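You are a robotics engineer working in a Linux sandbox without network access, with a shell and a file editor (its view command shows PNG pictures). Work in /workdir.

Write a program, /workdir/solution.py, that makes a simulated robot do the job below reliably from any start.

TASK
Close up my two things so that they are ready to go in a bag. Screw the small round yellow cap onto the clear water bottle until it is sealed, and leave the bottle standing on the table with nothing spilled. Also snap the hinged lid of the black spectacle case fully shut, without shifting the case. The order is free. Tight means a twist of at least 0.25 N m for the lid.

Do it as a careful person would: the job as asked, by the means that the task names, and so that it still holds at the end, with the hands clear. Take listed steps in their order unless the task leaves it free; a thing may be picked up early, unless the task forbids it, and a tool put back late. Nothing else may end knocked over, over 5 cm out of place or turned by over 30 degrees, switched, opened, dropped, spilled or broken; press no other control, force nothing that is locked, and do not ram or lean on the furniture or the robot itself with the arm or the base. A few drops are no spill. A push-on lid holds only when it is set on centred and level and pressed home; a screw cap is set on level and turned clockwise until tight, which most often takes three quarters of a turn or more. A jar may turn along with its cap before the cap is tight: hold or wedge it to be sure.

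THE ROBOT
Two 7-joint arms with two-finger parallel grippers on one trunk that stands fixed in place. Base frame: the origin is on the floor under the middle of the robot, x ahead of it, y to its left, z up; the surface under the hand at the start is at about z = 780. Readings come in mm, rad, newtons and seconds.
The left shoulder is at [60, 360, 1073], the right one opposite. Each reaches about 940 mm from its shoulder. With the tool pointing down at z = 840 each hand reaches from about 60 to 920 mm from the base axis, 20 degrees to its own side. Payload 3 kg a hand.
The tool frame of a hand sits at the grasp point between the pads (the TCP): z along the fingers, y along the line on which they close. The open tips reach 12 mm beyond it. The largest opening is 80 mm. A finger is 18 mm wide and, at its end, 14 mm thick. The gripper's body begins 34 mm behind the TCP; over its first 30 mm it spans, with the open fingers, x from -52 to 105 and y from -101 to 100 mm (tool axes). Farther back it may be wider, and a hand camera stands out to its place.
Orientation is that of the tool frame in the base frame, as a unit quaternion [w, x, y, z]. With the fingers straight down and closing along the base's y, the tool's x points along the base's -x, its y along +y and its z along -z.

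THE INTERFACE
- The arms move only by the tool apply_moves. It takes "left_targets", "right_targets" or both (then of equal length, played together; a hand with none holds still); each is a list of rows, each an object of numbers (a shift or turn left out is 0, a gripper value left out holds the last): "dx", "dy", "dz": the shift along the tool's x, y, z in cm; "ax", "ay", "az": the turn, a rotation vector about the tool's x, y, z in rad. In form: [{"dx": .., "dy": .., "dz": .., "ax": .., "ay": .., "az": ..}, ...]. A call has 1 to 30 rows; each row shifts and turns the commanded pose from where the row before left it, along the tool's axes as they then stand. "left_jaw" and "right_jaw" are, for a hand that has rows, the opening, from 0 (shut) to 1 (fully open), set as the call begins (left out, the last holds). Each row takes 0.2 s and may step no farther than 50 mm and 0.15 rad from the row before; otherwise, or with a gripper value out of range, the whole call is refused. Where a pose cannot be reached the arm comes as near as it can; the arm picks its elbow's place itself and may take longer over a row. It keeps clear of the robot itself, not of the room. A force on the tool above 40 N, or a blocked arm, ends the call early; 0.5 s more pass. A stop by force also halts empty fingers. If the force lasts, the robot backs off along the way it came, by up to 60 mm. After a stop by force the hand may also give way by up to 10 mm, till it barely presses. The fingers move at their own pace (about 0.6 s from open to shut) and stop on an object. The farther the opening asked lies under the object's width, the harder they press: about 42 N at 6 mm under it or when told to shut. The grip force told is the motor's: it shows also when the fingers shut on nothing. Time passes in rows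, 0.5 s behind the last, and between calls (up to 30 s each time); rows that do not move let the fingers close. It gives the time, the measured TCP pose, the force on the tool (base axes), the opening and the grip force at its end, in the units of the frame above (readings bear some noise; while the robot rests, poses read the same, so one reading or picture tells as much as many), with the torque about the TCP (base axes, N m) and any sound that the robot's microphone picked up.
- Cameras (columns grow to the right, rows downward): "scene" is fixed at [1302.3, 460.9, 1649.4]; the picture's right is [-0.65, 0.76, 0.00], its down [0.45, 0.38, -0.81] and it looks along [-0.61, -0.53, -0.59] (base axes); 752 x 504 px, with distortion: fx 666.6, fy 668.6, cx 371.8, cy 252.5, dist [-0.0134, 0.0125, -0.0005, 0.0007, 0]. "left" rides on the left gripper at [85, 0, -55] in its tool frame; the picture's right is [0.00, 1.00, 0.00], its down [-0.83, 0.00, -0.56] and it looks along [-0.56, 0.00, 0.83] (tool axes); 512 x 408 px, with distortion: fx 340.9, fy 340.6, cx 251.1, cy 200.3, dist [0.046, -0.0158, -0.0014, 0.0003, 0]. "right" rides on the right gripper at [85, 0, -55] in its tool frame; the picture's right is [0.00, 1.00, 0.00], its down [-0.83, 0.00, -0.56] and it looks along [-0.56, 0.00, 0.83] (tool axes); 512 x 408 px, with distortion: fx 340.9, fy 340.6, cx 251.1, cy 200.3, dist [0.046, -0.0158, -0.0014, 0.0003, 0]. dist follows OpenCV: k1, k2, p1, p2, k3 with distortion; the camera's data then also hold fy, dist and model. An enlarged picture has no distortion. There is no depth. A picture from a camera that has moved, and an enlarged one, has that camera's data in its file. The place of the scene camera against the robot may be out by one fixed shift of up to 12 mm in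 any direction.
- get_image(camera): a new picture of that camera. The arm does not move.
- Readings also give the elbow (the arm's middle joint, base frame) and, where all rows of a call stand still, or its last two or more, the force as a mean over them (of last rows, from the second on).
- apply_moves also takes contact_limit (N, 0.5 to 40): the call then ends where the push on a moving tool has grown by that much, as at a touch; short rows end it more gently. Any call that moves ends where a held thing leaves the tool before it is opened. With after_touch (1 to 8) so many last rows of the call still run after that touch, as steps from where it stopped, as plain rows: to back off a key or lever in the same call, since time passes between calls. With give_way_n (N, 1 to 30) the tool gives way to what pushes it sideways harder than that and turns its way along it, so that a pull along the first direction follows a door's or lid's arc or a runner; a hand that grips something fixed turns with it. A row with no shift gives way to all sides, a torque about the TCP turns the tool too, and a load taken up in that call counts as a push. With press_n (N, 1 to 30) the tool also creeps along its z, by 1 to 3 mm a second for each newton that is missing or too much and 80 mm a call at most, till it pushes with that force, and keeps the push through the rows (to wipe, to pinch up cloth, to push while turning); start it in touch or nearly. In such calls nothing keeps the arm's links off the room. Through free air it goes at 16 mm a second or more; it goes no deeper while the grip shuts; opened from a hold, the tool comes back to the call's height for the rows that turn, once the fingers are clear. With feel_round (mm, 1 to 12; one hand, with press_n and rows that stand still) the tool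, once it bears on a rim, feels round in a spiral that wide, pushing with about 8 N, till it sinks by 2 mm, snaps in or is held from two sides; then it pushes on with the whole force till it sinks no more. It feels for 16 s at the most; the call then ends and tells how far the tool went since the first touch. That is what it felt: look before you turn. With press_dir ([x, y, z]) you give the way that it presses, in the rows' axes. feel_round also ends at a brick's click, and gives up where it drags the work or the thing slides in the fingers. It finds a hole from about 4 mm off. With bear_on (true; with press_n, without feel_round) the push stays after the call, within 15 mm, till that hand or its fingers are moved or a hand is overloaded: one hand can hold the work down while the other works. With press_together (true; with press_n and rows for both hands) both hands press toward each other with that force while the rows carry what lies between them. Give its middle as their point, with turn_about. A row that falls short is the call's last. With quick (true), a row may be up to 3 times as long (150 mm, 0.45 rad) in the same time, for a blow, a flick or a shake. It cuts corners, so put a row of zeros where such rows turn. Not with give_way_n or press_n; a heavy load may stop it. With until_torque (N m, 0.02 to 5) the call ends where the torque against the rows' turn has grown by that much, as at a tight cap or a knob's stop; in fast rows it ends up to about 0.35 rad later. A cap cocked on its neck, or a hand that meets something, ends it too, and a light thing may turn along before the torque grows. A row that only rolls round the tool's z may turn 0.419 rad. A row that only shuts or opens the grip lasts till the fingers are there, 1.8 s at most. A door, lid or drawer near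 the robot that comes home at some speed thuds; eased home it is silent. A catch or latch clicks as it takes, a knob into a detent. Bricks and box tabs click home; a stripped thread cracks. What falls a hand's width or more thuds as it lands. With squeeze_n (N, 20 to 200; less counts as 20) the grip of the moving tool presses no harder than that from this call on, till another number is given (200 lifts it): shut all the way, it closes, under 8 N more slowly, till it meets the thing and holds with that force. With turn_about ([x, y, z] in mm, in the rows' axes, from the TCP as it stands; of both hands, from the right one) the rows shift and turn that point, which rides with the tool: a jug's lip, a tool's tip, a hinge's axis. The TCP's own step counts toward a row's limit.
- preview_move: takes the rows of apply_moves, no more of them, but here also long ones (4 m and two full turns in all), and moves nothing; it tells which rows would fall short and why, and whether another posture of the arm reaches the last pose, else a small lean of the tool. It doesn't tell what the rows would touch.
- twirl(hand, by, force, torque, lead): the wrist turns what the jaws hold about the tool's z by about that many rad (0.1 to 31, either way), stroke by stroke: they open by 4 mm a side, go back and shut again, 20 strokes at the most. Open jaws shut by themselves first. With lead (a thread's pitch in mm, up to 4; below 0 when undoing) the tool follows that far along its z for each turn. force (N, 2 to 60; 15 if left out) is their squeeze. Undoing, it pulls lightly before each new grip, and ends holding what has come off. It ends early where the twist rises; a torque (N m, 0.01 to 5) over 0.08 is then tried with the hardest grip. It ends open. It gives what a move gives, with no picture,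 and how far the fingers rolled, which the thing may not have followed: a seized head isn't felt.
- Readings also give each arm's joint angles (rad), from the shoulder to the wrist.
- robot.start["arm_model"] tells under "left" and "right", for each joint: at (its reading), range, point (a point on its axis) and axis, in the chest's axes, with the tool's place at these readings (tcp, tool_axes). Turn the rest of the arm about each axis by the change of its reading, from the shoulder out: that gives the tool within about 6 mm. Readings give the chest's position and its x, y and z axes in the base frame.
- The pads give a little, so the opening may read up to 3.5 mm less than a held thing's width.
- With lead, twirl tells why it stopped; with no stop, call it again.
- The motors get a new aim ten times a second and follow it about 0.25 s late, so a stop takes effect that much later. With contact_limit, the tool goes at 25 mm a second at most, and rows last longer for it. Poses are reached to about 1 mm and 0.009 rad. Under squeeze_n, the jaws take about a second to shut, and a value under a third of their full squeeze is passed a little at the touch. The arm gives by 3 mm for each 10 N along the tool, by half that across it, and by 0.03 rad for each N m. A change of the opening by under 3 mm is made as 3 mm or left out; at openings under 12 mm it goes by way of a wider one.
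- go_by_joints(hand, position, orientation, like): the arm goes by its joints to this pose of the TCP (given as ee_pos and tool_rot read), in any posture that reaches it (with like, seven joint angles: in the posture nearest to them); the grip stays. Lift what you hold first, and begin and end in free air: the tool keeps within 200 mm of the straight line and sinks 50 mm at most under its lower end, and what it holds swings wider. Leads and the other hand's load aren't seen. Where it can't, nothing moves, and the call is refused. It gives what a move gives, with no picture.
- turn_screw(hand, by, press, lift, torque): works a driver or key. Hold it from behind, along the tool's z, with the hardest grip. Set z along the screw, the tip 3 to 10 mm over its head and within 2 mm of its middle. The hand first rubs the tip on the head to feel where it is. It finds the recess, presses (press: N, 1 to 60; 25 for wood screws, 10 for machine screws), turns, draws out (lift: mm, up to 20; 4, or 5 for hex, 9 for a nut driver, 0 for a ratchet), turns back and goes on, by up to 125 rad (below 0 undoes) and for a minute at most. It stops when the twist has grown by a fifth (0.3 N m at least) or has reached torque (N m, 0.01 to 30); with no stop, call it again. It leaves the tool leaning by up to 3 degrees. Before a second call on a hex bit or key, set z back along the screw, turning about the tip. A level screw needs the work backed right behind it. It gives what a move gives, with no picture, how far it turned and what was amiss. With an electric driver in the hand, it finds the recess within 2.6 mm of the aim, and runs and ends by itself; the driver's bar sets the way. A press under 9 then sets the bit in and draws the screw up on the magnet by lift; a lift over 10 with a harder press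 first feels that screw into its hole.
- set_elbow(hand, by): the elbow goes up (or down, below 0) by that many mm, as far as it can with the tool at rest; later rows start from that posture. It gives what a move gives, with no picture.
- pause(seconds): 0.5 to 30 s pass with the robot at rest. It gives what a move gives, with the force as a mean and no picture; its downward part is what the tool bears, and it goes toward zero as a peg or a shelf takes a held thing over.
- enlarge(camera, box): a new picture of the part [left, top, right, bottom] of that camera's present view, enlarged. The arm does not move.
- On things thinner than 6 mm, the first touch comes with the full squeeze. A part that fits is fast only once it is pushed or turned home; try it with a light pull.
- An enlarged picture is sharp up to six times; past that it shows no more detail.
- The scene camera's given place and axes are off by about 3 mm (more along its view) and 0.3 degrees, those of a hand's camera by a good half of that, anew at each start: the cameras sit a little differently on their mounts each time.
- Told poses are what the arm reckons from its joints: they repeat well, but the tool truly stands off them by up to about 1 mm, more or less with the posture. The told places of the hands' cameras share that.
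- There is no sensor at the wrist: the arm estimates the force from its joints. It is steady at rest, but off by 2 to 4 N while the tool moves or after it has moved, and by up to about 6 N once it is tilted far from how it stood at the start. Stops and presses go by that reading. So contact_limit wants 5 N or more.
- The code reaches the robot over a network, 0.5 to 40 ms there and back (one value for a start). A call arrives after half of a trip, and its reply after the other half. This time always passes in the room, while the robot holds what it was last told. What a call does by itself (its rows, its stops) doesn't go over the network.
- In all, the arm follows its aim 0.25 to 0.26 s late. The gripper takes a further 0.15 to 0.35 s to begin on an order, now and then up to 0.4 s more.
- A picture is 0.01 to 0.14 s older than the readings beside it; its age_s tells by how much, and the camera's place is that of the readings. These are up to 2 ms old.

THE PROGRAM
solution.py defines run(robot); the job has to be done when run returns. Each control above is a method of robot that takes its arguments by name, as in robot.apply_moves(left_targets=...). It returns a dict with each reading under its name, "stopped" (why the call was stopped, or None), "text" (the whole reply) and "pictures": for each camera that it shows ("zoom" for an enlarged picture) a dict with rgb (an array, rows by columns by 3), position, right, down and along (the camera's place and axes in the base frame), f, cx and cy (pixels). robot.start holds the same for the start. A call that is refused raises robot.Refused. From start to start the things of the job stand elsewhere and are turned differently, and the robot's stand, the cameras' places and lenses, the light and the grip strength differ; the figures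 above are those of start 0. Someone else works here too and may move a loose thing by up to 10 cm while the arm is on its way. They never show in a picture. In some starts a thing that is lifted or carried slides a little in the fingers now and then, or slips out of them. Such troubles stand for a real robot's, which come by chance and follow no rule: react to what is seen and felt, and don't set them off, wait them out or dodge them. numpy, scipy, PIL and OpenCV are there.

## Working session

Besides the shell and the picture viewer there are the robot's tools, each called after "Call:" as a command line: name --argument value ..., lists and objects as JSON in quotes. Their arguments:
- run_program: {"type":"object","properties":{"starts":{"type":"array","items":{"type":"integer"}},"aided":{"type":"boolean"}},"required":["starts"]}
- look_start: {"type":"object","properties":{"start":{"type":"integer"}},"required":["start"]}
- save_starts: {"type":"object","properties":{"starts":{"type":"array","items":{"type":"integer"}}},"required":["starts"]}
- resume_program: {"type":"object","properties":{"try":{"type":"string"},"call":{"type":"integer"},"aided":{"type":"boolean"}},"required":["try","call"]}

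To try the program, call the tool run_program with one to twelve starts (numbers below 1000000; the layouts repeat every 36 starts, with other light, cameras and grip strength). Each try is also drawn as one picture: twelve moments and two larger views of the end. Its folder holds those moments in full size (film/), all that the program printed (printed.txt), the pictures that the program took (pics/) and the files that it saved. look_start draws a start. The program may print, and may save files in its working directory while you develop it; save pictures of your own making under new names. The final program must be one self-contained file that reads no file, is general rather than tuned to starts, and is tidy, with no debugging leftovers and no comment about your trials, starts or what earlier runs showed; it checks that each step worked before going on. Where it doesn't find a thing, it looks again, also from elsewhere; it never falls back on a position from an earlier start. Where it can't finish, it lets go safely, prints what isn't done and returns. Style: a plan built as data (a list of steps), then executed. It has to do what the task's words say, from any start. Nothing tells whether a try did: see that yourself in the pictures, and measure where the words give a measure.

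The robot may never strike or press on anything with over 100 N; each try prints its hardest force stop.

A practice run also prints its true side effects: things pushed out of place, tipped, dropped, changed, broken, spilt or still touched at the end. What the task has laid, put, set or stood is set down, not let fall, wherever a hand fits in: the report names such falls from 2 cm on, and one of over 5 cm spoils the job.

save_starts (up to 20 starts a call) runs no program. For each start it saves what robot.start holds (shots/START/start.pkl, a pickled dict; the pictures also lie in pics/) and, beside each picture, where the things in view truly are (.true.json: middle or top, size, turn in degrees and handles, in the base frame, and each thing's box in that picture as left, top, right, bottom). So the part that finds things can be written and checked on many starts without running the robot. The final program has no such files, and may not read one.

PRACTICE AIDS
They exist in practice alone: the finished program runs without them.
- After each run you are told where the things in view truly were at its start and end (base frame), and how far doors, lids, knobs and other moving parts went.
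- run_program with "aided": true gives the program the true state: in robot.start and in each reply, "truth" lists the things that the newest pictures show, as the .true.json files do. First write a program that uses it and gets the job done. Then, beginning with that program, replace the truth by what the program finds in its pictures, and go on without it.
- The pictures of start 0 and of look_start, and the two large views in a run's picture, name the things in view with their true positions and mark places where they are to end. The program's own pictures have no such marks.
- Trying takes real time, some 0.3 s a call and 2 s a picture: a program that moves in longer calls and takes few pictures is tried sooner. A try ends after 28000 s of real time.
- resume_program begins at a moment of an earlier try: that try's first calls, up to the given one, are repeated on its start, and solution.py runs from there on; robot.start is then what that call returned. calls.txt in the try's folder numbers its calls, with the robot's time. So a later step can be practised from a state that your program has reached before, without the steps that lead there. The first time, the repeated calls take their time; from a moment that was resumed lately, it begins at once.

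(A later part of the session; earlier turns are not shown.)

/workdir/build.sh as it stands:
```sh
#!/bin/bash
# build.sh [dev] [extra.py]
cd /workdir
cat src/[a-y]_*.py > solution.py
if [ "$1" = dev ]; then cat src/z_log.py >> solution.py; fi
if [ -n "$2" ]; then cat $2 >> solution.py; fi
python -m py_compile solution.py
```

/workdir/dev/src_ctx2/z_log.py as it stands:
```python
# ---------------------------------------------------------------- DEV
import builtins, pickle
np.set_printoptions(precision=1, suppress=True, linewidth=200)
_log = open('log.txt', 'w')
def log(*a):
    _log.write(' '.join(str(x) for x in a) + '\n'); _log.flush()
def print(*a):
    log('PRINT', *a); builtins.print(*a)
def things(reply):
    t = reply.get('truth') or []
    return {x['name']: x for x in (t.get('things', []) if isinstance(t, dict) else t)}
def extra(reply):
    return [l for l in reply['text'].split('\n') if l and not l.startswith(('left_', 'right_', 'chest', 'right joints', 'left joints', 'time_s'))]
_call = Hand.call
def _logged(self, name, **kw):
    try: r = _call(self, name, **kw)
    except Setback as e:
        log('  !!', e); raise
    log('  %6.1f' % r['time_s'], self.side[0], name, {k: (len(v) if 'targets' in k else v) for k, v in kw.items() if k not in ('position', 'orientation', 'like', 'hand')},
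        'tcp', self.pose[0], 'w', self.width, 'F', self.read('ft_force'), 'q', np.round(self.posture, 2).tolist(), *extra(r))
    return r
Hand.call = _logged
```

Call:
run_program --starts '[5004,5005,5006,5007,5008,5009,5010,5011,5012,5013,5014,5015]'

```text
start 5004: the program ran to its end; ended at 233 s after 231 calls; force stops 0; side effects: none; picture: runs/085_start5004/film.png
truly, at the start (base frame, mm): water bottle middle [740.0, -298.0, 886.0], turned -172.0 degrees; spectacle case lid middle [765.0, 44.0, 848.0], turned to 100.0 degrees (shut 0.0, open 100.0); spectacle case middle [690.0, 44.0, 790.0], turned -90.0 degrees; lid middle [690.0, -206.0, 786.0], turned -90.0 degrees; poetry book cover middle [930.0, 317.0, 811.0], turned to -0.0 degrees (shut 0.0, open 180.0); book middle [930.0, 312.0, 795.0], turned -90.0 degrees
truly, at the end (base frame, mm): water bottle middle [741.0, -302.0, 886.0], turned -175.0 degrees; spectacle case lid middle [691.0, 45.0, 817.0], turned to -0.0 degrees (shut 0.0, open 100.0); lid middle [741.0, -302.0, 990.0], turned -36.0 degrees
truly, parts that move: spectacle case lid turns from 0 (shut) to 100 (open) degrees: 100 at the start, -0 to 100 on the way, -0 at the end; poetry book cover turns from 0 (shut) to 180 (open) degrees: -0 at the start, -0 to -0 on the way, -0 at the end; kitchen scale tare button slides from 0 (shut) to 2 (open) mm: -0 at the start, -0 to -0 on the way, -0 at the end; spray bottle trigger turns from 0 (shut) to 20 (open) degrees: -0 at the start, -0 to -0 on the way, -0 at the end; middle table drawer slides from 0 (shut) to 330 (open) mm: 0 at the start, 0 to 0 on the way, 0 at the end; history book cover turns from 0 (shut) to 180 (open) degrees: -0 at the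 start, -0 to -0 on the way, -0 at the end; left table drawer slides from 0 (shut) to 330 (open) mm: 0 at the start, 0 to 0 on the way, 0 at the end
Done: the case is snapped shut, and the cap is tight at 0.41 N m.

start 5005: the program ran to its end; ended at 235 s after 227 calls; force stops 0; side effects: none; picture: runs/085_start5005/film.png
truly, at the start (base frame, mm): water bottle middle [865.0, -58.0, 886.0], turned -62.0 degrees; spectacle case lid middle [866.0, 200.0, 848.0], turned to 100.0 degrees (shut 0.0, open 100.0); spectacle case middle [791.0, 200.0, 790.0], turned -90.0 degrees; lid middle [791.0, -50.0, 786.0], turned -90.0 degrees
truly, at the end (base frame, mm): water bottle middle [870.0, -57.0, 886.0], turned -78.0 degrees; spectacle case lid middle [792.0, 199.0, 817.0], turned to -0.0 degrees (shut 0.0, open 100.0)
truly, parts that move: spectacle case lid turns from 0 (shut) to 100 (open) degrees: 100 at the start, -0 to 100 on the way, -0 at the end; kitchen scale tare button slides from 0 (shut) to 2 (open) mm: -0 at the start, -0 to -0 on the way, -0 at the end; spray bottle trigger turns from 0 (shut) to 20 (open) degrees: -0 at the start, -0 to -0 on the way, -0 at the end; middle table drawer slides from 0 (shut) to 330 (open) mm: 0 at the start, 0 to 0 on the way, 0 at the end; poetry book cover turns from 0 (shut) to 180 (open) degrees: -0 at the start, -0 to -0 on the way, -0 at the end; left table drawer slides from 0 (shut) to 330 (open) mm: 0 at the start, 0 to 0 on the way, 0 at the end
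Done: the case is snapped shut, and the cap is tight at 0.46 N m.

start 5006: the program ran to its end; ended at 237 s after 228 calls; force stops 0; side effects: none; picture: runs/085_start5006/film.png
truly, at the start (base frame, mm): water bottle middle [905.0, -88.0, 886.0], turned -102.0 degrees; spectacle case lid middle [765.0, 283.0, 848.0], turned to 100.0 degrees (shut 0.0, open 100.0); spectacle case middle [690.0, 283.0, 790.0], turned -90.0 degrees; lid middle [690.0, 33.0, 786.0], turned -90.0 degrees
truly, at the end (base frame, mm): water bottle middle [905.0, -84.0, 886.0], turned -109.0 degrees; spectacle case lid middle [694.0, 283.0, 817.0], turned to -0.0 degrees (shut 0.0, open 100.0)
truly, parts that move: spectacle case lid turns from 0 (shut) to 100 (open) degrees: 100 at the start, -0 to 100 on the way, -0 at the end; spray bottle trigger turns from 0 (shut) to 20 (open) degrees: -0 at the start, -0 to -0 on the way, -0 at the end; kitchen scale tare button slides from 0 (shut) to 2 (open) mm: -0 at the start, -0 to -0 on the way, -0 at the end; desk fan vanes turns from 0 (shut) to 180 (open) degrees: -0 at the start, -0 to -0 on the way, -0 at the end; middle table drawer slides from 0 (shut) to 330 (open) mm: 0 at the start, 0 to 0 on the way, 0 at the end; desk fan speed dial turns from 0 (shut) to 120 (open) degrees: 0 at the start, 0 to 0 on the way, 0 at the end; poetry book cover turns from 0 (shut) to 180 (open) degrees: -0 at the start, -0 to -0 on the way, -0 at the end; left table drawer slides from 0 (shut) to 330 (open) mm: 0 at the start, 0 to 0 on the way, 0 at the end
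Could not make room to work: the bottle slid in the fingers.
Done: the case is snapped shut, and the cap is tight at 0.44 N m.

start 5007: the program ran to its end; ended at 233 s after 225 calls; force stops 0; side effects: none; picture: runs/085_start5007/film.png
truly, at the start (base frame, mm): water bottle middle [811.0, 118.0, 886.0], turned -82.0 degrees; spectacle case lid middle [631.0, 100.0, 848.0], turned to 100.0 degrees (shut 0.0, open 100.0); spray bottle trigger middle [917.0, -216.0, 1005.0], turned to -0.0 degrees (shut 0.0, open 20.0); poetry book cover middle [730.0, 266.0, 811.0], turned to -0.0 degrees (shut 0.0, open 180.0); lid middle [556.0, -150.0, 786.0], turned -90.0 degrees; book middle [730.0, 262.0, 795.0], turned -90.0 degrees
truly, at the end (base frame, mm): water bottle middle [813.0, 121.0, 886.0], turned -144.0 degrees; spectacle case lid middle [558.0, 98.0, 817.0], turned to -0.0 degrees (shut 0.0, open 100.0)
truly, parts that move: spectacle case lid turns from 0 (shut) to 100 (open) degrees: 100 at the start, -0 to 100 on the way, -0 at the end; spray bottle trigger turns from 0 (shut) to 20 (open) degrees: -0 at the start, -0 to -0 on the way, -0 at the end; poetry book cover turns from 0 (shut) to 180 (open) degrees: -0 at the start, -0 to -0 on the way, -0 at the end; desk fan vanes turns from 0 (shut) to 180 (open) degrees: -0 at the start, -0 to -0 on the way, -0 at the end; desk fan speed dial turns from 0 (shut) to 120 (open) degrees: 0 at the start, 0 to 0 on the way, 0 at the end; press handle turns from 0 (shut) to 1800 (open) degrees: 0 at the start, 0 to 0 on the way, 0 at the end; left table drawer slides from 0 (shut) to 330 (open) mm: 0 at the start, 0 to 0 on the way, 0 at the end; middle table drawer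 slides from 0 (shut) to 330 (open) mm: 0 at the start, 0 to 0 on the way, 0 at the end
Done: the case is snapped shut, and the cap is tight at 0.30 N m.

start 5008: the program ran to its end; ended at 232 s after 224 calls; force stops 0; side effects: none; picture: runs/085_start5008/film.png
truly, at the start (base frame, mm): water bottle middle [874.0, -7.0, 886.0], turned 93.0 degrees; spectacle case lid middle [815.0, 34.0, 848.0], turned to 100.0 degrees (shut 0.0, open 100.0)
truly, at the end (base frame, mm): water bottle middle [874.0, -7.0, 886.0], turned 89.0 degrees; spectacle case lid middle [742.0, 35.0, 817.0], turned to -0.0 degrees (shut 0.0, open 100.0)
truly, parts that move: spectacle case lid turns from 0 (shut) to 100 (open) degrees: 100 at the start, -0 to 100 on the way, -0 at the end; spray bottle trigger turns from 0 (shut) to 20 (open) degrees: -0 at the start, -0 to -0 on the way, -0 at the end; kitchen scale tare button slides from 0 (shut) to 2 (open) mm: -0 at the start, -0 to -0 on the way, -0 at the end; middle table drawer slides from 0 (shut) to 330 (open) mm: 0 at the start, 0 to 0 on the way, 0 at the end; poetry book cover turns from 0 (shut) to 180 (open) degrees: -0 at the start, -0 to -0 on the way, -0 at the end; desk fan speed dial turns from 0 (shut) to 120 (open) degrees: 0 at the start, 0 to 0 on the way, 0 at the end; desk fan vanes turns from 0 (shut) to 180 (open) degrees: -0 at the start, -0 to -0 on the way, -0 at the end; left table drawer slides from 0 (shut) to 330 (open) mm: 0 at the start, 0 to 0 on the way, 0 at the end
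Done: the case is snapped shut, and the cap is tight at 0.44 N m.

start 5009: the program ran to its end; ended at 251 s after 244 calls; force stops 0; side effects: none; picture: runs/085_start5009/film.png
truly, at the start (base frame, mm): water bottle middle [872.0, 143.0, 886.0], turned 133.0 degrees; spectacle case lid middle [765.0, 299.0, 848.0], turned to 100.0 degrees (shut 0.0, open 100.0); lid middle [690.0, 49.0, 786.0], turned -90.0 degrees
truly, at the end (base frame, mm): water bottle middle [872.0, 143.0, 886.0], turned 103.0 degrees; spectacle case lid middle [690.0, 298.0, 817.0], turned to -0.0 degrees (shut 0.0, open 100.0)
truly, parts that move: spectacle case lid turns from 0 (shut) to 100 (open) degrees: 100 at the start, -0 to 100 on the way, -0 at the end; poetry book cover turns from 0 (shut) to 180 (open) degrees: -0 at the start, -0 to -0 on the way, -0 at the end; spray bottle trigger turns from 0 (shut) to 20 (open) degrees: -0 at the start, -0 to -0 on the way, -0 at the end; desk fan vanes turns from 0 (shut) to 180 (open) degrees: -0 at the start, -0 to -0 on the way, -0 at the end; middle table drawer slides from 0 (shut) to 330 (open) mm: 0 at the start, 0 to 0 on the way, 0 at the end; desk fan speed dial turns from 0 (shut) to 120 (open) degrees: 0 at the start, 0 to 0 on the way, 0 at the end; kitchen scale tare button slides from 0 (shut) to 2 (open) mm: -0 at the start, -0 to -0 on the way, -0 at the end; left table drawer slides from 0 (shut) to 330 (open) mm: 0 at the start, 0 to 0 on the way, 0 at the end
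Done: the case is snapped shut, and the cap is tight at 0.56 N m.

start 5010: the program ran to its end; ended at 232 s after 229 calls; force stops 0; side effects: none; picture: runs/085_start5010/film.png
truly, at the start (base frame, mm): water bottle middle [856.0, -35.0, 886.0], turned 135.0 degrees; spectacle case lid middle [804.0, 200.0, 848.0], turned to 100.0 degrees (shut 0.0, open 100.0); spectacle case middle [729.0, 200.0, 790.0], turned -90.0 degrees; lid middle [729.0, -50.0, 786.0], turned -90.0 degrees
truly, at the end (base frame, mm): water bottle middle [857.0, -37.0, 886.0], turned 134.0 degrees; spectacle case lid middle [729.0, 199.0, 817.0], turned to -0.0 degrees (shut 0.0, open 100.0)
truly, parts that move: spectacle case lid turns from 0 (shut) to 100 (open) degrees: 100 at the start, -0 to 100 on the way, -0 at the end; spray bottle trigger turns from 0 (shut) to 20 (open) degrees: -0 at the start, -0 to -0 on the way, -0 at the end; kitchen scale tare button slides from 0 (shut) to 2 (open) mm: -0 at the start, -0 to -0 on the way, -0 at the end; middle table drawer slides from 0 (shut) to 330 (open) mm: 0 at the start, 0 to 0 on the way, 0 at the end; desk fan vanes turns from 0 (shut) to 180 (open) degrees: -0 at the start, -0 to -0 on the way, -0 at the end; desk fan speed dial turns from 0 (shut) to 120 (open) degrees: 0 at the start, 0 to 0 on the way, 0 at the end; poetry book cover turns from 0 (shut) to 180 (open) degrees: -0 at the start, -0 to -0 on the way, -0 at the end; left table drawer slides from 0 (shut) to 330 (open) mm: 0 at the start, 0 to 0 on the way, 0 at the end
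Done: the case is snapped shut, and the cap is tight at 0.45 N m.

start 5011: the program ran to its end; ended at 224 s after 213 calls; force stops 0; side effects: none; picture: runs/085_start5011/film.png
truly, at the start (base frame, mm): water bottle middle [790.0, 130.0, 886.0], turned -178.0 degrees; spectacle case lid middle [865.0, 261.0, 848.0], turned to 100.0 degrees (shut 0.0, open 100.0); spectacle case middle [790.0, 261.0, 790.0], turned -90.0 degrees
truly, at the end (base frame, mm): water bottle middle [789.0, 128.0, 886.0], turned 167.0 degrees; spectacle case lid middle [794.0, 260.0, 817.0], turned to -0.0 degrees (shut 0.0, open 100.0)
truly, parts that move: spectacle case lid turns from 0 (shut) to 100 (open) degrees: 100 at the start, -0 to 100 on the way, -0 at the end; poetry book cover turns from 0 (shut) to 180 (open) degrees: -0 at the start, -0 to -0 on the way, -0 at the end; left table drawer slides from 0 (shut) to 330 (open) mm: 0 at the start, 0 to 0 on the way, 0 at the end; middle table drawer slides from 0 (shut) to 330 (open) mm: 0 at the start, 0 to 0 on the way, 0 at the end; kitchen scale tare button slides from 0 (shut) to 2 (open) mm: -0 at the start, -0 to -0 on the way, -0 at the end
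Done: the case is snapped shut, and the cap is tight at 0.48 N m.

start 5012: the program ran to its end; ended at 238 s after 232 calls; force stops 0; side effects: none; picture: runs/085_start5012/film.png
truly, at the start (base frame, mm): water bottle middle [942.0, 115.0, 886.0], turned -141.0 degrees; spectacle case lid middle [815.0, 258.0, 848.0], turned to 100.0 degrees (shut 0.0, open 100.0)
truly, at the end (base frame, mm): water bottle middle [937.0, 115.0, 886.0], turned -168.0 degrees; spectacle case lid middle [743.0, 257.0, 817.0], turned to -0.0 degrees (shut 0.0, open 100.0)
truly, parts that move: spectacle case lid turns from 0 (shut) to 100 (open) degrees: 100 at the start, -0 to 100 on the way, -0 at the end; poetry book cover turns from 0 (shut) to 180 (open) degrees: -0 at the start, -0 to -0 on the way, -0 at the end; spray bottle trigger turns from 0 (shut) to 20 (open) degrees: -0 at the start, -0 to -0 on the way, -0 at the end; desk fan vanes turns from 0 (shut) to 180 (open) degrees: -0 at the start, -0 to -0 on the way, -0 at the end; desk fan speed dial turns from 0 (shut) to 120 (open) degrees: 0 at the start, 0 to 0 on the way, 0 at the end; middle table drawer slides from 0 (shut) to 330 (open) mm: 0 at the start, 0 to 0 on the way, 0 at the end; left table drawer slides from 0 (shut) to 330 (open) mm: 0 at the start, 0 to 0 on the way, 0 at the end; kitchen scale tare button slides from 0 (shut) to 2 (open) mm: -0 at the start, -0 to -0 on the way, -0 at the end
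Done: the case is snapped shut, and the cap is tight at 0.48 N m.

start 5013: the program ran to its end; ended at 168 s after 148 calls; force stops 0; side effects: none; picture: runs/085_start5013/film.png
truly, at the start (base frame, mm): water bottle middle [616.0, 81.0, 886.0], turned -115.0 degrees; spectacle case lid middle [765.0, 266.0, 848.0], turned to 100.0 degrees (shut 0.0, open 100.0); spectacle case middle [690.0, 266.0, 790.0], turned -90.0 degrees; lid middle [690.0, 16.0, 786.0], turned -90.0 degrees
truly, at the end (base frame, mm): water bottle middle [615.0, 79.0, 886.0], turned -138.0 degrees; spectacle case lid middle [692.0, 265.0, 817.0], turned to -0.0 degrees (shut 0.0, open 100.0); lid middle [615.0, 79.0, 990.0], turned -37.0 degrees
truly, parts that move: spectacle case lid turns from 0 (shut) to 100 (open) degrees: 100 at the start, -0 to 100 on the way, -0 at the end; poetry book cover turns from 0 (shut) to 180 (open) degrees: -0 at the start, -0 to -0 on the way, -0 at the end; left table drawer slides from 0 (shut) to 330 (open) mm: 0 at the start, 0 to 0 on the way, 0 at the end; middle table drawer slides from 0 (shut) to 330 (open) mm: 0 at the start, 0 to 0 on the way, 0 at the end; kitchen scale tare button slides from 0 (shut) to 2 (open) mm: -0 at the start, -0 to -0 on the way, -0 at the end
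Done: the case is snapped shut, and the cap is tight at 0.45 N m.

start 5014: the program ran to its end; ended at 240 s after 235 calls; force stops 0; side effects: none; picture: runs/085_start5014/film.png
truly, at the start (base frame, mm): water bottle middle [649.0, -143.0, 886.0], turned 93.0 degrees; spectacle case lid middle [815.0, 102.0, 848.0], turned to 100.0 degrees (shut 0.0, open 100.0); lid middle [740.0, -148.0, 786.0], turned -90.0 degrees; spectacle case middle [740.0, 102.0, 790.0], turned -90.0 degrees
truly, at the end (base frame, mm): water bottle middle [650.0, -144.0, 886.0], turned 74.0 degrees; spectacle case lid middle [741.0, 101.0, 817.0], turned to -0.0 degrees (shut 0.0, open 100.0); lid middle [650.0, -144.0, 990.0], turned -52.0 degrees
truly, parts that move: spectacle case lid turns from 0 (shut) to 100 (open) degrees: 100 at the start, -0 to 100 on the way, -0 at the end; kitchen scale tare button slides from 0 (shut) to 2 (open) mm: -0 at the start, -0 to -0 on the way, -0 at the end; middle table drawer slides from 0 (shut) to 330 (open) mm: 0 at the start, 0 to 0 on the way, 0 at the end; poetry book cover turns from 0 (shut) to 180 (open) degrees: -0 at the start, -0 to -0 on the way, -0 at the end; left table drawer slides from 0 (shut) to 330 (open) mm: 0 at the start, 0 to 0 on the way, 0 at the end; spray bottle trigger turns from 0 (shut) to 20 (open) degrees: -0 at the start, -0 to -0 on the way, -0 at the end
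Could not make room to work: the bottle slid in the fingers.
Done: the case is snapped shut, and the cap is tight at 0.53 N m.

start 5015: the program ran to its end; ended at 165 s after 153 calls; force stops 0; side effects: none; picture: runs/085_start5015/film.png
truly, at the start (base frame, mm): water bottle middle [708.0, 29.0, 886.0], turned 140.0 degrees; spectacle case lid middle [780.0, 200.0, 848.0], turned to 100.0 degrees (shut 0.0, open 100.0)
truly, at the end (base frame, mm): water bottle middle [709.0, 29.0, 886.0], turned 128.0 degrees; spectacle case lid middle [705.0, 199.0, 817.0], turned to -0.0 degrees (shut 0.0, open 100.0)
truly, parts that move: spectacle case lid turns from 0 (shut) to 100 (open) degrees: 100 at the start, -0 to 100 on the way, -0 at the end; poetry book cover turns from 0 (shut) to 180 (open) degrees: -0 at the start, -0 to -0 on the way, -0 at the end; left table drawer slides from 0 (shut) to 330 (open) mm: 0 at the start, 0 to 0 on the way, 0 at the end; middle table drawer slides from 0 (shut) to 330 (open) mm: 0 at the start, 0 to 0 on the way, 0 at the end; kitchen scale tare button slides from 0 (shut) to 2 (open) mm: -0 at the start, -0 to -0 on the way, -0 at the end
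Done: the case is snapped shut, and the cap is tight at 0.44 N m.
```

View /workdir/runs/085_start5007/film.png

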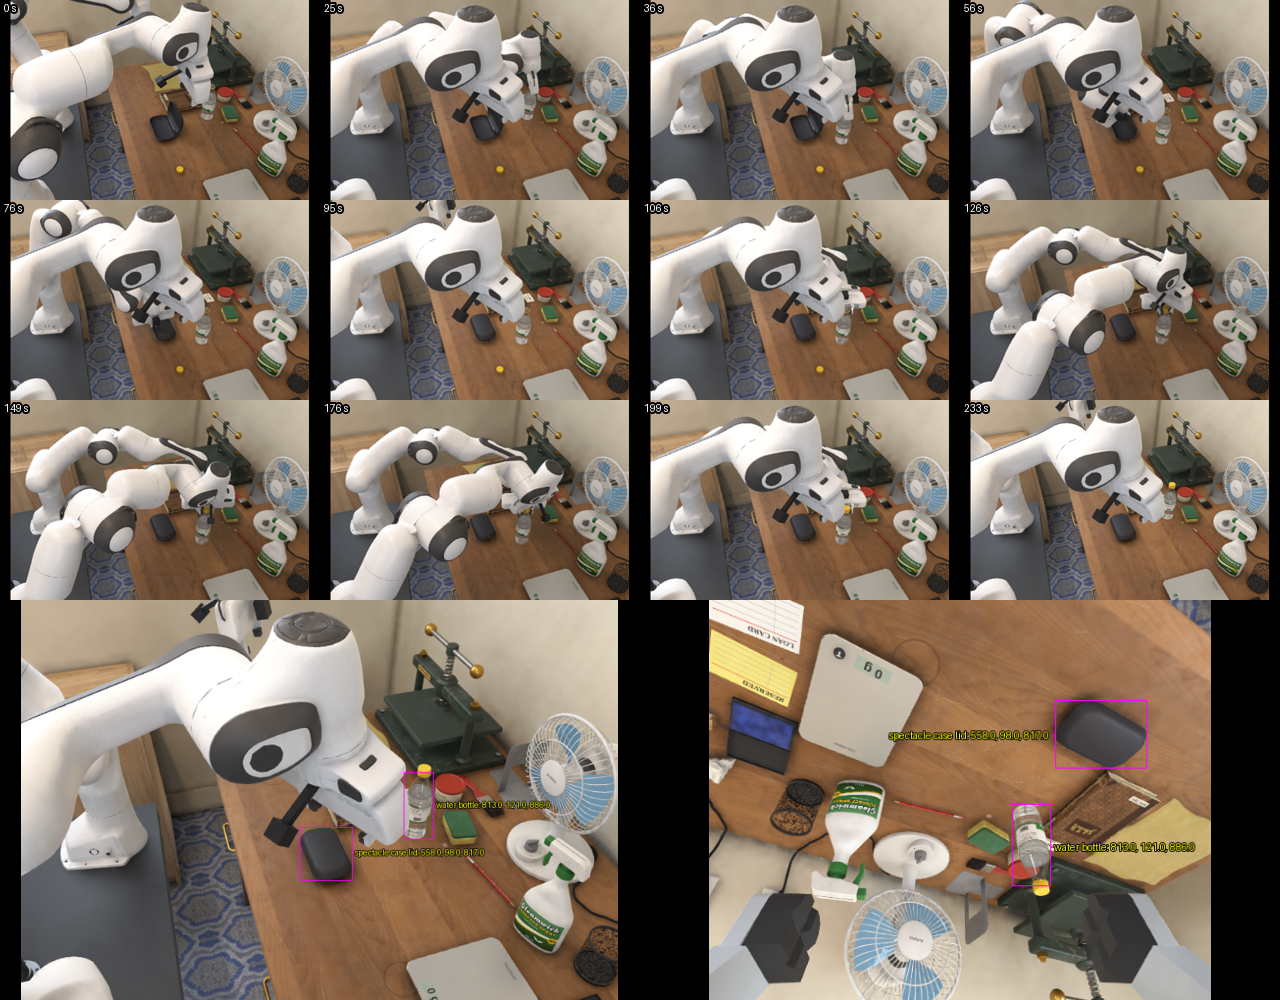

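Call:
run_program --starts '[5016,5017,5018,5019,5020,5021,5022,5023,5024,5025,5026,5027]'

```text
start 5016: the program ran to its end; ended at 223 s after 219 calls; force stops 0; side effects: none; picture: runs/086_start5016/film.png
truly, at the start (base frame, mm): water bottle middle [810.0, -200.0, 886.0], turned 2.0 degrees; spectacle case lid middle [815.0, 7.0, 848.0], turned to 100.0 degrees (shut 0.0, open 100.0)
truly, at the end (base frame, mm): water bottle middle [806.0, -200.0, 886.0], turned -18.0 degrees; spectacle case lid middle [742.0, 8.0, 817.0], turned to -0.0 degrees (shut 0.0, open 100.0)
truly, parts that move: spectacle case lid turns from 0 (shut) to 100 (open) degrees: 100 at the start, -0 to 100 on the way, -0 at the end; kitchen scale tare button slides from 0 (shut) to 2 (open) mm: -0 at the start, -0 to -0 on the way, -0 at the end; spray bottle trigger turns from 0 (shut) to 20 (open) degrees: -0 at the start, -0 to -0 on the way, -0 at the end; middle table drawer slides from 0 (shut) to 330 (open) mm: 0 at the start, 0 to 0 on the way, 0 at the end; poetry book cover turns from 0 (shut) to 180 (open) degrees: -0 at the start, -0 to -0 on the way, -0 at the end; left table drawer slides from 0 (shut) to 330 (open) mm: 0 at the start, 0 to 0 on the way, 0 at the end
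Done: the case is snapped shut, and the cap is tight at 0.78 N m.

start 5017: the program ran to its end; ended at 231 s after 222 calls; force stops 0; side effects: none; picture: runs/086_start5017/film.png
truly, at the start (base frame, mm): water bottle middle [905.0, 9.0, 886.0], turned 25.0 degrees; spectacle case lid middle [857.0, 200.0, 848.0], turned to 100.0 degrees (shut 0.0, open 100.0)
truly, at the end (base frame, mm): water bottle middle [899.0, 8.0, 886.0], turned 16.0 degrees; spectacle case lid middle [785.0, 199.0, 817.0], turned to -0.0 degrees (shut 0.0, open 100.0)
truly, parts that move: spectacle case lid turns from 0 (shut) to 100 (open) degrees: 100 at the start, -0 to 100 on the way, -0 at the end; spray bottle trigger turns from 0 (shut) to 20 (open) degrees: -0 at the start, -0 to -0 on the way, -0 at the end; kitchen scale tare button slides from 0 (shut) to 2 (open) mm: -0 at the start, -0 to -0 on the way, -0 at the end; middle table drawer slides from 0 (shut) to 330 (open) mm: 0 at the start, 0 to 0 on the way, 0 at the end; poetry book cover turns from 0 (shut) to 180 (open) degrees: -0 at the start, -0 to -0 on the way, -0 at the end; desk fan speed dial turns from 0 (shut) to 120 (open) degrees: 0 at the start, 0 to 0 on the way, 0 at the end; desk fan vanes turns from 0 (shut) to 180 (open) degrees: -0 at the start, -0 to -0 on the way, -0 at the end; left table drawer slides from 0 (shut) to 330 (open) mm: 0 at the start, 0 to 0 on the way, 0 at the end
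Done: the case is snapped shut, and the cap is tight at 0.55 N m.

start 5018: the program ran to its end; ended at 220 s after 220 calls; force stops 0; side effects: none; picture: runs/086_start5018/film.png
truly, at the start (base frame, mm): water bottle middle [848.0, 118.0, 886.0], turned -170.0 degrees; spectacle case lid middle [765.0, 151.0, 848.0], turned to 100.0 degrees (shut 0.0, open 100.0); lid middle [690.0, -99.0, 786.0], turned -90.0 degrees; spectacle case middle [690.0, 151.0, 790.0], turned -90.0 degrees; kitchen scale tare button middle [844.0, -375.0, 799.0], slid to -0.0 (shut 0.0, open 2.0)
truly, at the end (base frame, mm): water bottle middle [848.0, 119.0, 886.0], turned 175.0 degrees; spectacle case lid middle [693.0, 151.0, 817.0], turned to -0.0 degrees (shut 0.0, open 100.0)
truly, parts that move: spectacle case lid turns from 0 (shut) to 100 (open) degrees: 100 at the start, -0 to 100 on the way, -0 at the end; kitchen scale tare button slides from 0 (shut) to 2 (open) mm: -0 at the start, -0 to -0 on the way, -0 at the end; poetry book cover turns from 0 (shut) to 180 (open) degrees: -0 at the start, -0 to -0 on the way, -0 at the end; spray bottle trigger turns from 0 (shut) to 20 (open) degrees: -0 at the start, -0 to -0 on the way, -0 at the end; left table drawer slides from 0 (shut) to 330 (open) mm: 0 at the start, 0 to 0 on the way, 0 at the end; middle table drawer slides from 0 (shut) to 330 (open) mm: 0 at the start, 0 to 0 on the way, 0 at the end
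Done: the case is snapped shut, and the cap is tight at 0.45 N m.

start 5019: the program ran to its end; ended at 220 s after 211 calls; force stops 0; side effects: none; picture: runs/086_start5019/film.png
truly, at the start (base frame, mm): water bottle middle [839.0, -18.0, 886.0], turned 101.0 degrees; spectacle case lid middle [765.0, 100.0, 848.0], turned to 100.0 degrees (shut 0.0, open 100.0); spectacle case middle [690.0, 100.0, 790.0], turned -90.0 degrees
truly, at the end (base frame, mm): water bottle middle [838.0, -20.0, 886.0], turned 103.0 degrees; spectacle case lid middle [689.0, 99.0, 817.0], turned to -0.0 degrees (shut 0.0, open 100.0)
truly, parts that move: spectacle case lid turns from 0 (shut) to 100 (open) degrees: 100 at the start, -0 to 100 on the way, -0 at the end; middle table drawer slides from 0 (shut) to 330 (open) mm: 0 at the start, 0 to 0 on the way, 0 at the end; poetry book cover turns from 0 (shut) to 180 (open) degrees: -0 at the start, -0 to -0 on the way, -0 at the end; spray bottle trigger turns from 0 (shut) to 20 (open) degrees: -0 at the start, -0 to -0 on the way, -0 at the end; kitchen scale tare button slides from 0 (shut) to 2 (open) mm: -0 at the start, -0 to -0 on the way, -0 at the end; left table drawer slides from 0 (shut) to 330 (open) mm: 0 at the start, 0 to 0 on the way, 0 at the end
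Done: the case is snapped shut, and the cap is tight at 0.49 N m.

start 5020: the program ran to its end; ended at 178 s after 150 calls; force stops 0; side effects: none; picture: runs/086_start5020/film.png
truly, at the start (base frame, mm): water bottle middle [621.0, 82.0, 886.0], turned -86.0 degrees; spectacle case lid middle [765.0, 223.0, 848.0], turned to 100.0 degrees (shut 0.0, open 100.0); lid middle [690.0, -27.0, 786.0], turned -90.0 degrees
truly, at the end (base frame, mm): water bottle middle [622.0, 82.0, 886.0], turned -104.0 degrees; spectacle case lid middle [692.0, 223.0, 817.0], turned to -0.0 degrees (shut 0.0, open 100.0); lid middle [622.0, 82.0, 990.0], turned -29.0 degrees
truly, parts that move: spectacle case lid turns from 0 (shut) to 100 (open) degrees: 100 at the start, -0 to 100 on the way, -0 at the end; poetry book cover turns from 0 (shut) to 180 (open) degrees: -0 at the start, -0 to -0 on the way, -0 at the end; left table drawer slides from 0 (shut) to 330 (open) mm: 0 at the start, 0 to 0 on the way, 0 at the end; middle table drawer slides from 0 (shut) to 330 (open) mm: 0 at the start, 0 to 0 on the way, 0 at the end; kitchen scale tare button slides from 0 (shut) to 2 (open) mm: -0 at the start, -0 to -0 on the way, -0 at the end
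Done: the case is snapped shut, and the cap is tight at 0.31 N m.

start 5021: the program ran to its end; ended at 256 s after 254 calls; force stops 0; side effects: none; picture: runs/086_start5021/film.png
truly, at the start (base frame, mm): water bottle middle [943.0, 171.0, 886.0], turned -48.0 degrees; spectacle case lid middle [865.0, 220.0, 848.0], turned to 100.0 degrees (shut 0.0, open 100.0)
truly, at the end (base frame, mm): water bottle middle [946.0, 172.0, 886.0], turned -52.0 degrees; spectacle case lid middle [793.0, 220.0, 817.0], turned to -0.0 degrees (shut 0.0, open 100.0)
truly, parts that move: spectacle case lid turns from 0 (shut) to 100 (open) degrees: 100 at the start, -0 to 100 on the way, -0 at the end; poetry book cover turns from 0 (shut) to 180 (open) degrees: -0 at the start, -0 to -0 on the way, -0 at the end; left table drawer slides from 0 (shut) to 330 (open) mm: 0 at the start, 0 to 0 on the way, 0 at the end; spray bottle trigger turns from 0 (shut) to 20 (open) degrees: -0 at the start, -0 to -0 on the way, -0 at the end; middle table drawer slides from 0 (shut) to 330 (open) mm: 0 at the start, 0 to 0 on the way, 0 at the end; kitchen scale tare button slides from 0 (shut) to 2 (open) mm: -0 at the start, -0 to -0 on the way, -0 at the end
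Could not make room to work: the bottle slid in the fingers.
Done: the case is snapped shut, and the cap is tight at 0.48 N m.

start 5022: the program ran to its end; ended at 232 s after 235 calls; force stops 0; side effects: none; picture: runs/086_start5022/film.png
truly, at the start (base frame, mm): water bottle middle [776.0, -205.0, 886.0], turned -96.0 degrees; spectacle case lid middle [815.0, 187.0, 848.0], turned to 100.0 degrees (shut 0.0, open 100.0); spectacle case middle [740.0, 187.0, 790.0], turned -90.0 degrees
truly, at the end (base frame, mm): water bottle middle [776.0, -209.0, 886.0], turned -109.0 degrees; spectacle case lid middle [742.0, 185.0, 817.0], turned to -0.0 degrees (shut 0.0, open 100.0)
truly, parts that move: spectacle case lid turns from 0 (shut) to 100 (open) degrees: 100 at the start, -0 to 100 on the way, -0 at the end; kitchen scale tare button slides from 0 (shut) to 2 (open) mm: -0 at the start, -0 to -0 on the way, -0 at the end; spray bottle trigger turns from 0 (shut) to 20 (open) degrees: -0 at the start, -0 to -0 on the way, -0 at the end; middle table drawer slides from 0 (shut) to 330 (open) mm: 0 at the start, 0 to 0 on the way, 0 at the end; poetry book cover turns from 0 (shut) to 180 (open) degrees: -0 at the start, -0 to -0 on the way, -0 at the end; left table drawer slides from 0 (shut) to 330 (open) mm: 0 at the start, 0 to 0 on the way, 0 at the end
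Done: the case is snapped shut, and the cap is tight at 0.63 N m.

start 5023: the program ran to its end; ended at 232 s after 224 calls; force stops 0; side effects: none; picture: runs/086_start5023/film.png
truly, at the start (base frame, mm): water bottle middle [885.0, 117.0, 886.0], turned 126.0 degrees; spectacle case lid middle [765.0, 87.0, 848.0], turned to 100.0 degrees (shut 0.0, open 100.0); lid middle [690.0, -163.0, 786.0], turned -90.0 degrees
truly, at the end (base frame, mm): water bottle middle [883.0, 115.0, 886.0], turned 121.0 degrees; spectacle case lid middle [695.0, 87.0, 817.0], turned to -0.0 degrees (shut 0.0, open 100.0)
truly, parts that move: spectacle case lid turns from 0 (shut) to 100 (open) degrees: 100 at the start, -0 to 100 on the way, -0 at the end; poetry book cover turns from 0 (shut) to 180 (open) degrees: -0 at the start, -0 to -0 on the way, -0 at the end; spray bottle trigger turns from 0 (shut) to 20 (open) degrees: -0 at the start, -0 to -0 on the way, -0 at the end; desk fan vanes turns from 0 (shut) to 180 (open) degrees: -0 at the start, -0 to -0 on the way, -0 at the end; desk fan speed dial turns from 0 (shut) to 120 (open) degrees: 0 at the start, 0 to 0 on the way, 0 at the end; middle table drawer slides from 0 (shut) to 330 (open) mm: 0 at the start, 0 to 0 on the way, 0 at the end; kitchen scale tare button slides from 0 (shut) to 2 (open) mm: -0 at the start, -0 to -0 on the way, -0 at the end; left table drawer slides from 0 (shut) to 330 (open) mm: 0 at the start, 0 to 0 on the way, 0 at the end
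Done: the case is snapped shut, and the cap is tight at 0.38 N m.

start 5024: the program ran to its end; ended at 213 s after 206 calls; force stops 0; side effects: none; picture: runs/086_start5024/film.png
truly, at the start (base frame, mm): water bottle middle [626.0, 56.0, 886.0], turned -4.0 degrees; spectacle case lid middle [765.0, 314.0, 848.0], turned to 100.0 degrees (shut 0.0, open 100.0); lid middle [690.0, 64.0, 786.0], turned -90.0 degrees; spectacle case middle [690.0, 314.0, 790.0], turned -90.0 degrees
truly, at the end (base frame, mm): water bottle middle [624.0, 55.0, 886.0], turned -19.0 degrees; spectacle case lid middle [693.0, 313.0, 817.0], turned to -0.0 degrees (shut 0.0, open 100.0); lid middle [624.0, 55.0, 990.0], turned -7.0 degrees
truly, parts that move: spectacle case lid turns from 0 (shut) to 100 (open) degrees: 100 at the start, 0 to 100 on the way, -0 at the end; middle table drawer slides from 0 (shut) to 330 (open) mm: 0 at the start, 0 to 0 on the way, 0 at the end; poetry book cover turns from 0 (shut) to 180 (open) degrees: -0 at the start, -0 to -0 on the way, -0 at the end; kitchen scale tare button slides from 0 (shut) to 2 (open) mm: -0 at the start, -0 to -0 on the way, -0 at the end; left table drawer slides from 0 (shut) to 330 (open) mm: 0 at the start, 0 to 0 on the way, 0 at the end
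Done: the case is snapped shut, and the cap is tight at 0.48 N m.

start 5025: the program ran to its end; ended at 164 s after 148 calls; force stops 0; side effects: none; picture: runs/086_start5025/film.png
truly, at the start (base frame, mm): water bottle middle [705.0, -121.0, 886.0], turned -77.0 degrees; spectacle case lid middle [815.0, 245.0, 848.0], turned to 100.0 degrees (shut 0.0, open 100.0)
truly, at the end (base frame, mm): water bottle middle [706.0, -120.0, 886.0], turned -91.0 degrees; spectacle case lid middle [743.0, 245.0, 817.0], turned to -0.0 degrees (shut 0.0, open 100.0); lid middle [706.0, -120.0, 990.0], turned -21.0 degrees
truly, parts that move: spectacle case lid turns from 0 (shut) to 100 (open) degrees: 100 at the start, -0 to 100 on the way, -0 at the end; poetry book cover turns from 0 (shut) to 180 (open) degrees: -0 at the start, -0 to -0 on the way, -0 at the end; left table drawer slides from 0 (shut) to 330 (open) mm: 0 at the start, 0 to 0 on the way, 0 at the end; middle table drawer slides from 0 (shut) to 330 (open) mm: 0 at the start, 0 to 0 on the way, 0 at the end; kitchen scale tare button slides from 0 (shut) to 2 (open) mm: -0 at the start, -0 to -0 on the way, -0 at the end; spray bottle trigger turns from 0 (shut) to 20 (open) degrees: -0 at the start, -0 to -0 on the way, -0 at the end
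Done: the case is snapped shut, and the cap is tight at 0.55 N m.

start 5026: the program ran to its end; ended at 224 s after 224 calls; force stops 0; side effects: none; picture: runs/086_start5026/film.png
truly, at the start (base frame, mm): water bottle middle [795.0, 17.0, 886.0], turned 84.0 degrees; spectacle case lid middle [765.0, 247.0, 848.0], turned to 100.0 degrees (shut 0.0, open 100.0)
truly, at the end (base frame, mm): water bottle middle [797.0, 15.0, 886.0], turned 74.0 degrees; spectacle case lid middle [692.0, 247.0, 817.0], turned to -0.0 degrees (shut 0.0, open 100.0)
truly, parts that move: spectacle case lid turns from 0 (shut) to 100 (open) degrees: 100 at the start, -0 to 100 on the way, -0 at the end; spray bottle trigger turns from 0 (shut) to 20 (open) degrees: -0 at the start, -0 to -0 on the way, -0 at the end; poetry book cover turns from 0 (shut) to 180 (open) degrees: -0 at the start, -0 to -0 on the way, -0 at the end; middle table drawer slides from 0 (shut) to 330 (open) mm: 0 at the start, 0 to 0 on the way, 0 at the end; kitchen scale tare button slides from 0 (shut) to 2 (open) mm: -0 at the start, -0 to -0 on the way, -0 at the end; left table drawer slides from 0 (shut) to 330 (open) mm: 0 at the start, 0 to 0 on the way, 0 at the end
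Done: the case is snapped shut, and the cap is tight at 0.45 N m.

start 5027: the program ran to its end; ended at 227 s after 212 calls; force stops 0; side effects: none; picture: runs/086_start5027/film.png
truly, at the start (base frame, mm): water bottle middle [631.0, -152.0, 886.0], turned -8.0 degrees; spectacle case lid middle [815.0, 19.0, 848.0], turned to 100.0 degrees (shut 0.0, open 100.0); lid middle [740.0, -231.0, 786.0], turned -90.0 degrees; spectacle case middle [740.0, 19.0, 790.0], turned -90.0 degrees
truly, at the end (base frame, mm): water bottle middle [632.0, -152.0, 886.0], turned -19.0 degrees; spectacle case lid middle [741.0, 19.0, 817.0], turned to -0.0 degrees (shut 0.0, open 100.0); lid middle [632.0, -152.0, 990.0], turned -4.0 degrees
truly, parts that move: spectacle case lid turns from 0 (shut) to 100 (open) degrees: 100 at the start, -0 to 100 on the way, -0 at the end; kitchen scale tare button slides from 0 (shut) to 2 (open) mm: -0 at the start, -0 to -0 on the way, -0 at the end; middle table drawer slides from 0 (shut) to 330 (open) mm: 0 at the start, 0 to 0 on the way, 0 at the end; poetry book cover turns from 0 (shut) to 180 (open) degrees: -0 at the start, -0 to -0 on the way, -0 at the end; left table drawer slides from 0 (shut) to 330 (open) mm: 0 at the start, 0 to 0 on the way, 0 at the end; spray bottle trigger turns from 0 (shut) to 20 (open) degrees: -0 at the start, -0 to -0 on the way, -0 at the end
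Could not make room to work: the bottle slid in the fingers.
Done: the case is snapped shut, and the cap is tight at 0.56 N m.
```

```bash
cd /workdir && cat dev/tw.py; ./build.sh dev
```

```text
# per run: twist readings of the last steps, cap turn relative to the bottle
import sys,re,glob,numpy as np
for d in sorted(glob.glob(f'/workdir/runs/{sys.argv[1]}_start*'),key=lambda d:int(d.split('start')[-1])):
    L=open(d+'/log.txt').read().split('STEP screw')[1:]
    for part in L:
        part=part.split('STEP')[0]; R=[];F=[];g=0
        for l in part.splitlines():
            m=re.search(r'^ +\S+ (\w) apply_moves (\{.*\}) .* w (\S+) g (\S+) F \[(.*?)\].* Tz (\S+) (\S+)',l)
            if not m: continue
            t=(float(m.group(7))-float(m.group(6)))/2*(1 if m.group(1)=='r' else -1)
            if 'squeeze' in m.group(2): F.append(t); g=m.group(4)
            elif float(m.group(3))<36: R.append((t,np.abs(np.array(m.group(5).split(),float)).max()))
        Y=re.findall(r'B \[\[.*?\], (\S+), \d+\] cap \[\[.*?\], (\S+), \d+\]',part)
        rel=[float(c)-float(b) for b,c in Y]
        if R: print(d.split('start')[-1],'g',g,'n',len(R),'zero %.2f'%np.mean(F),'run %.2f+-%.2f'%(np.mean([r[0] for r in R[:-7]] or [0])-np.mean(F),np.std([r[0] for r in R[:-7]] or [0])),'last',np.round(np.array([r[0] for r in R[-6:]])-np.mean(F),2).tolist(),'Fmax %.0f'%max(r[1] for r in R),rel and 'turn %.0f bottle %.0f'%((rel[0]-rel[-1])%360,float(Y[-1][0])-float(Y[0][0])))
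```

Call:
run_program --starts '[5020,5007]' --aided true

```text
start 5020: the program ran to its end; ended at 171 s after 148 calls; force stops 0; side effects: none; picture: runs/087_start5020/film.png
truly, at the start (base frame, mm): water bottle middle [621.0, 82.0, 886.0], turned -86.0 degrees; spectacle case lid middle [765.0, 223.0, 848.0], turned to 100.0 degrees (shut 0.0, open 100.0); lid middle [690.0, -27.0, 786.0], turned -90.0 degrees
truly, at the end (base frame, mm): water bottle middle [623.0, 83.0, 886.0], turned -101.0 degrees; spectacle case lid middle [690.0, 222.0, 817.0], turned to -0.0 degrees (shut 0.0, open 100.0); lid middle [623.0, 83.0, 990.0], turned -26.0 degrees
truly, parts that move: spectacle case lid turns from 0 (shut) to 100 (open) degrees: 100 at the start, -0 to 100 on the way, -0 at the end; poetry book cover turns from 0 (shut) to 180 (open) degrees: -0 at the start, -0 to -0 on the way, -0 at the end; left table drawer slides from 0 (shut) to 330 (open) mm: 0 at the start, 0 to 0 on the way, 0 at the end; middle table drawer slides from 0 (shut) to 330 (open) mm: 0 at the start, 0 to 0 on the way, 0 at the end; kitchen scale tare button slides from 0 (shut) to 2 (open) mm: -0 at the start, -0 to -0 on the way, -0 at the end
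Done: the case is snapped shut, and the cap is tight at 0.56 N m.

start 5007: the program ran to its end; ended at 262 s after 252 calls; force stops 0; side effects: none; picture: runs/087_start5007/film.png
truly, at the start (base frame, mm): water bottle middle [811.0, 118.0, 886.0], turned -82.0 degrees; spectacle case lid middle [631.0, 100.0, 848.0], turned to 100.0 degrees (shut 0.0, open 100.0); spray bottle trigger middle [917.0, -216.0, 1005.0], turned to -0.0 degrees (shut 0.0, open 20.0); poetry book cover middle [730.0, 266.0, 811.0], turned to -0.0 degrees (shut 0.0, open 180.0); lid middle [556.0, -150.0, 786.0], turned -90.0 degrees; book middle [730.0, 262.0, 795.0], turned -90.0 degrees
truly, at the end (base frame, mm): water bottle middle [812.0, 117.0, 886.0], turned -136.0 degrees; spectacle case lid middle [557.0, 99.0, 817.0], turned to -0.0 degrees (shut 0.0, open 100.0)
truly, parts that move: spectacle case lid turns from 0 (shut) to 100 (open) degrees: 100 at the start, -0 to 100 on the way, -0 at the end; spray bottle trigger turns from 0 (shut) to 20 (open) degrees: -0 at the start, -0 to -0 on the way, -0 at the end; poetry book cover turns from 0 (shut) to 180 (open) degrees: -0 at the start, -0 to -0 on the way, -0 at the end; desk fan vanes turns from 0 (shut) to 180 (open) degrees: -0 at the start, -0 to -0 on the way, -0 at the end; desk fan speed dial turns from 0 (shut) to 120 (open) degrees: 0 at the start, 0 to 0 on the way, 0 at the end; left table drawer slides from 0 (shut) to 330 (open) mm: 0 at the start, 0 to 0 on the way, 0 at the end; middle table drawer slides from 0 (shut) to 330 (open) mm: 0 at the start, 0 to 0 on the way, 0 at the end; kitchen scale tare button slides from 0 (shut) to 2 (open) mm: -0 at the start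, -0 to -0 on the way, -0 at the end
Could not make room to work: the bottle slid in the fingers.
Done: the case is snapped shut, and the cap is tight at 0.48 N m.
```

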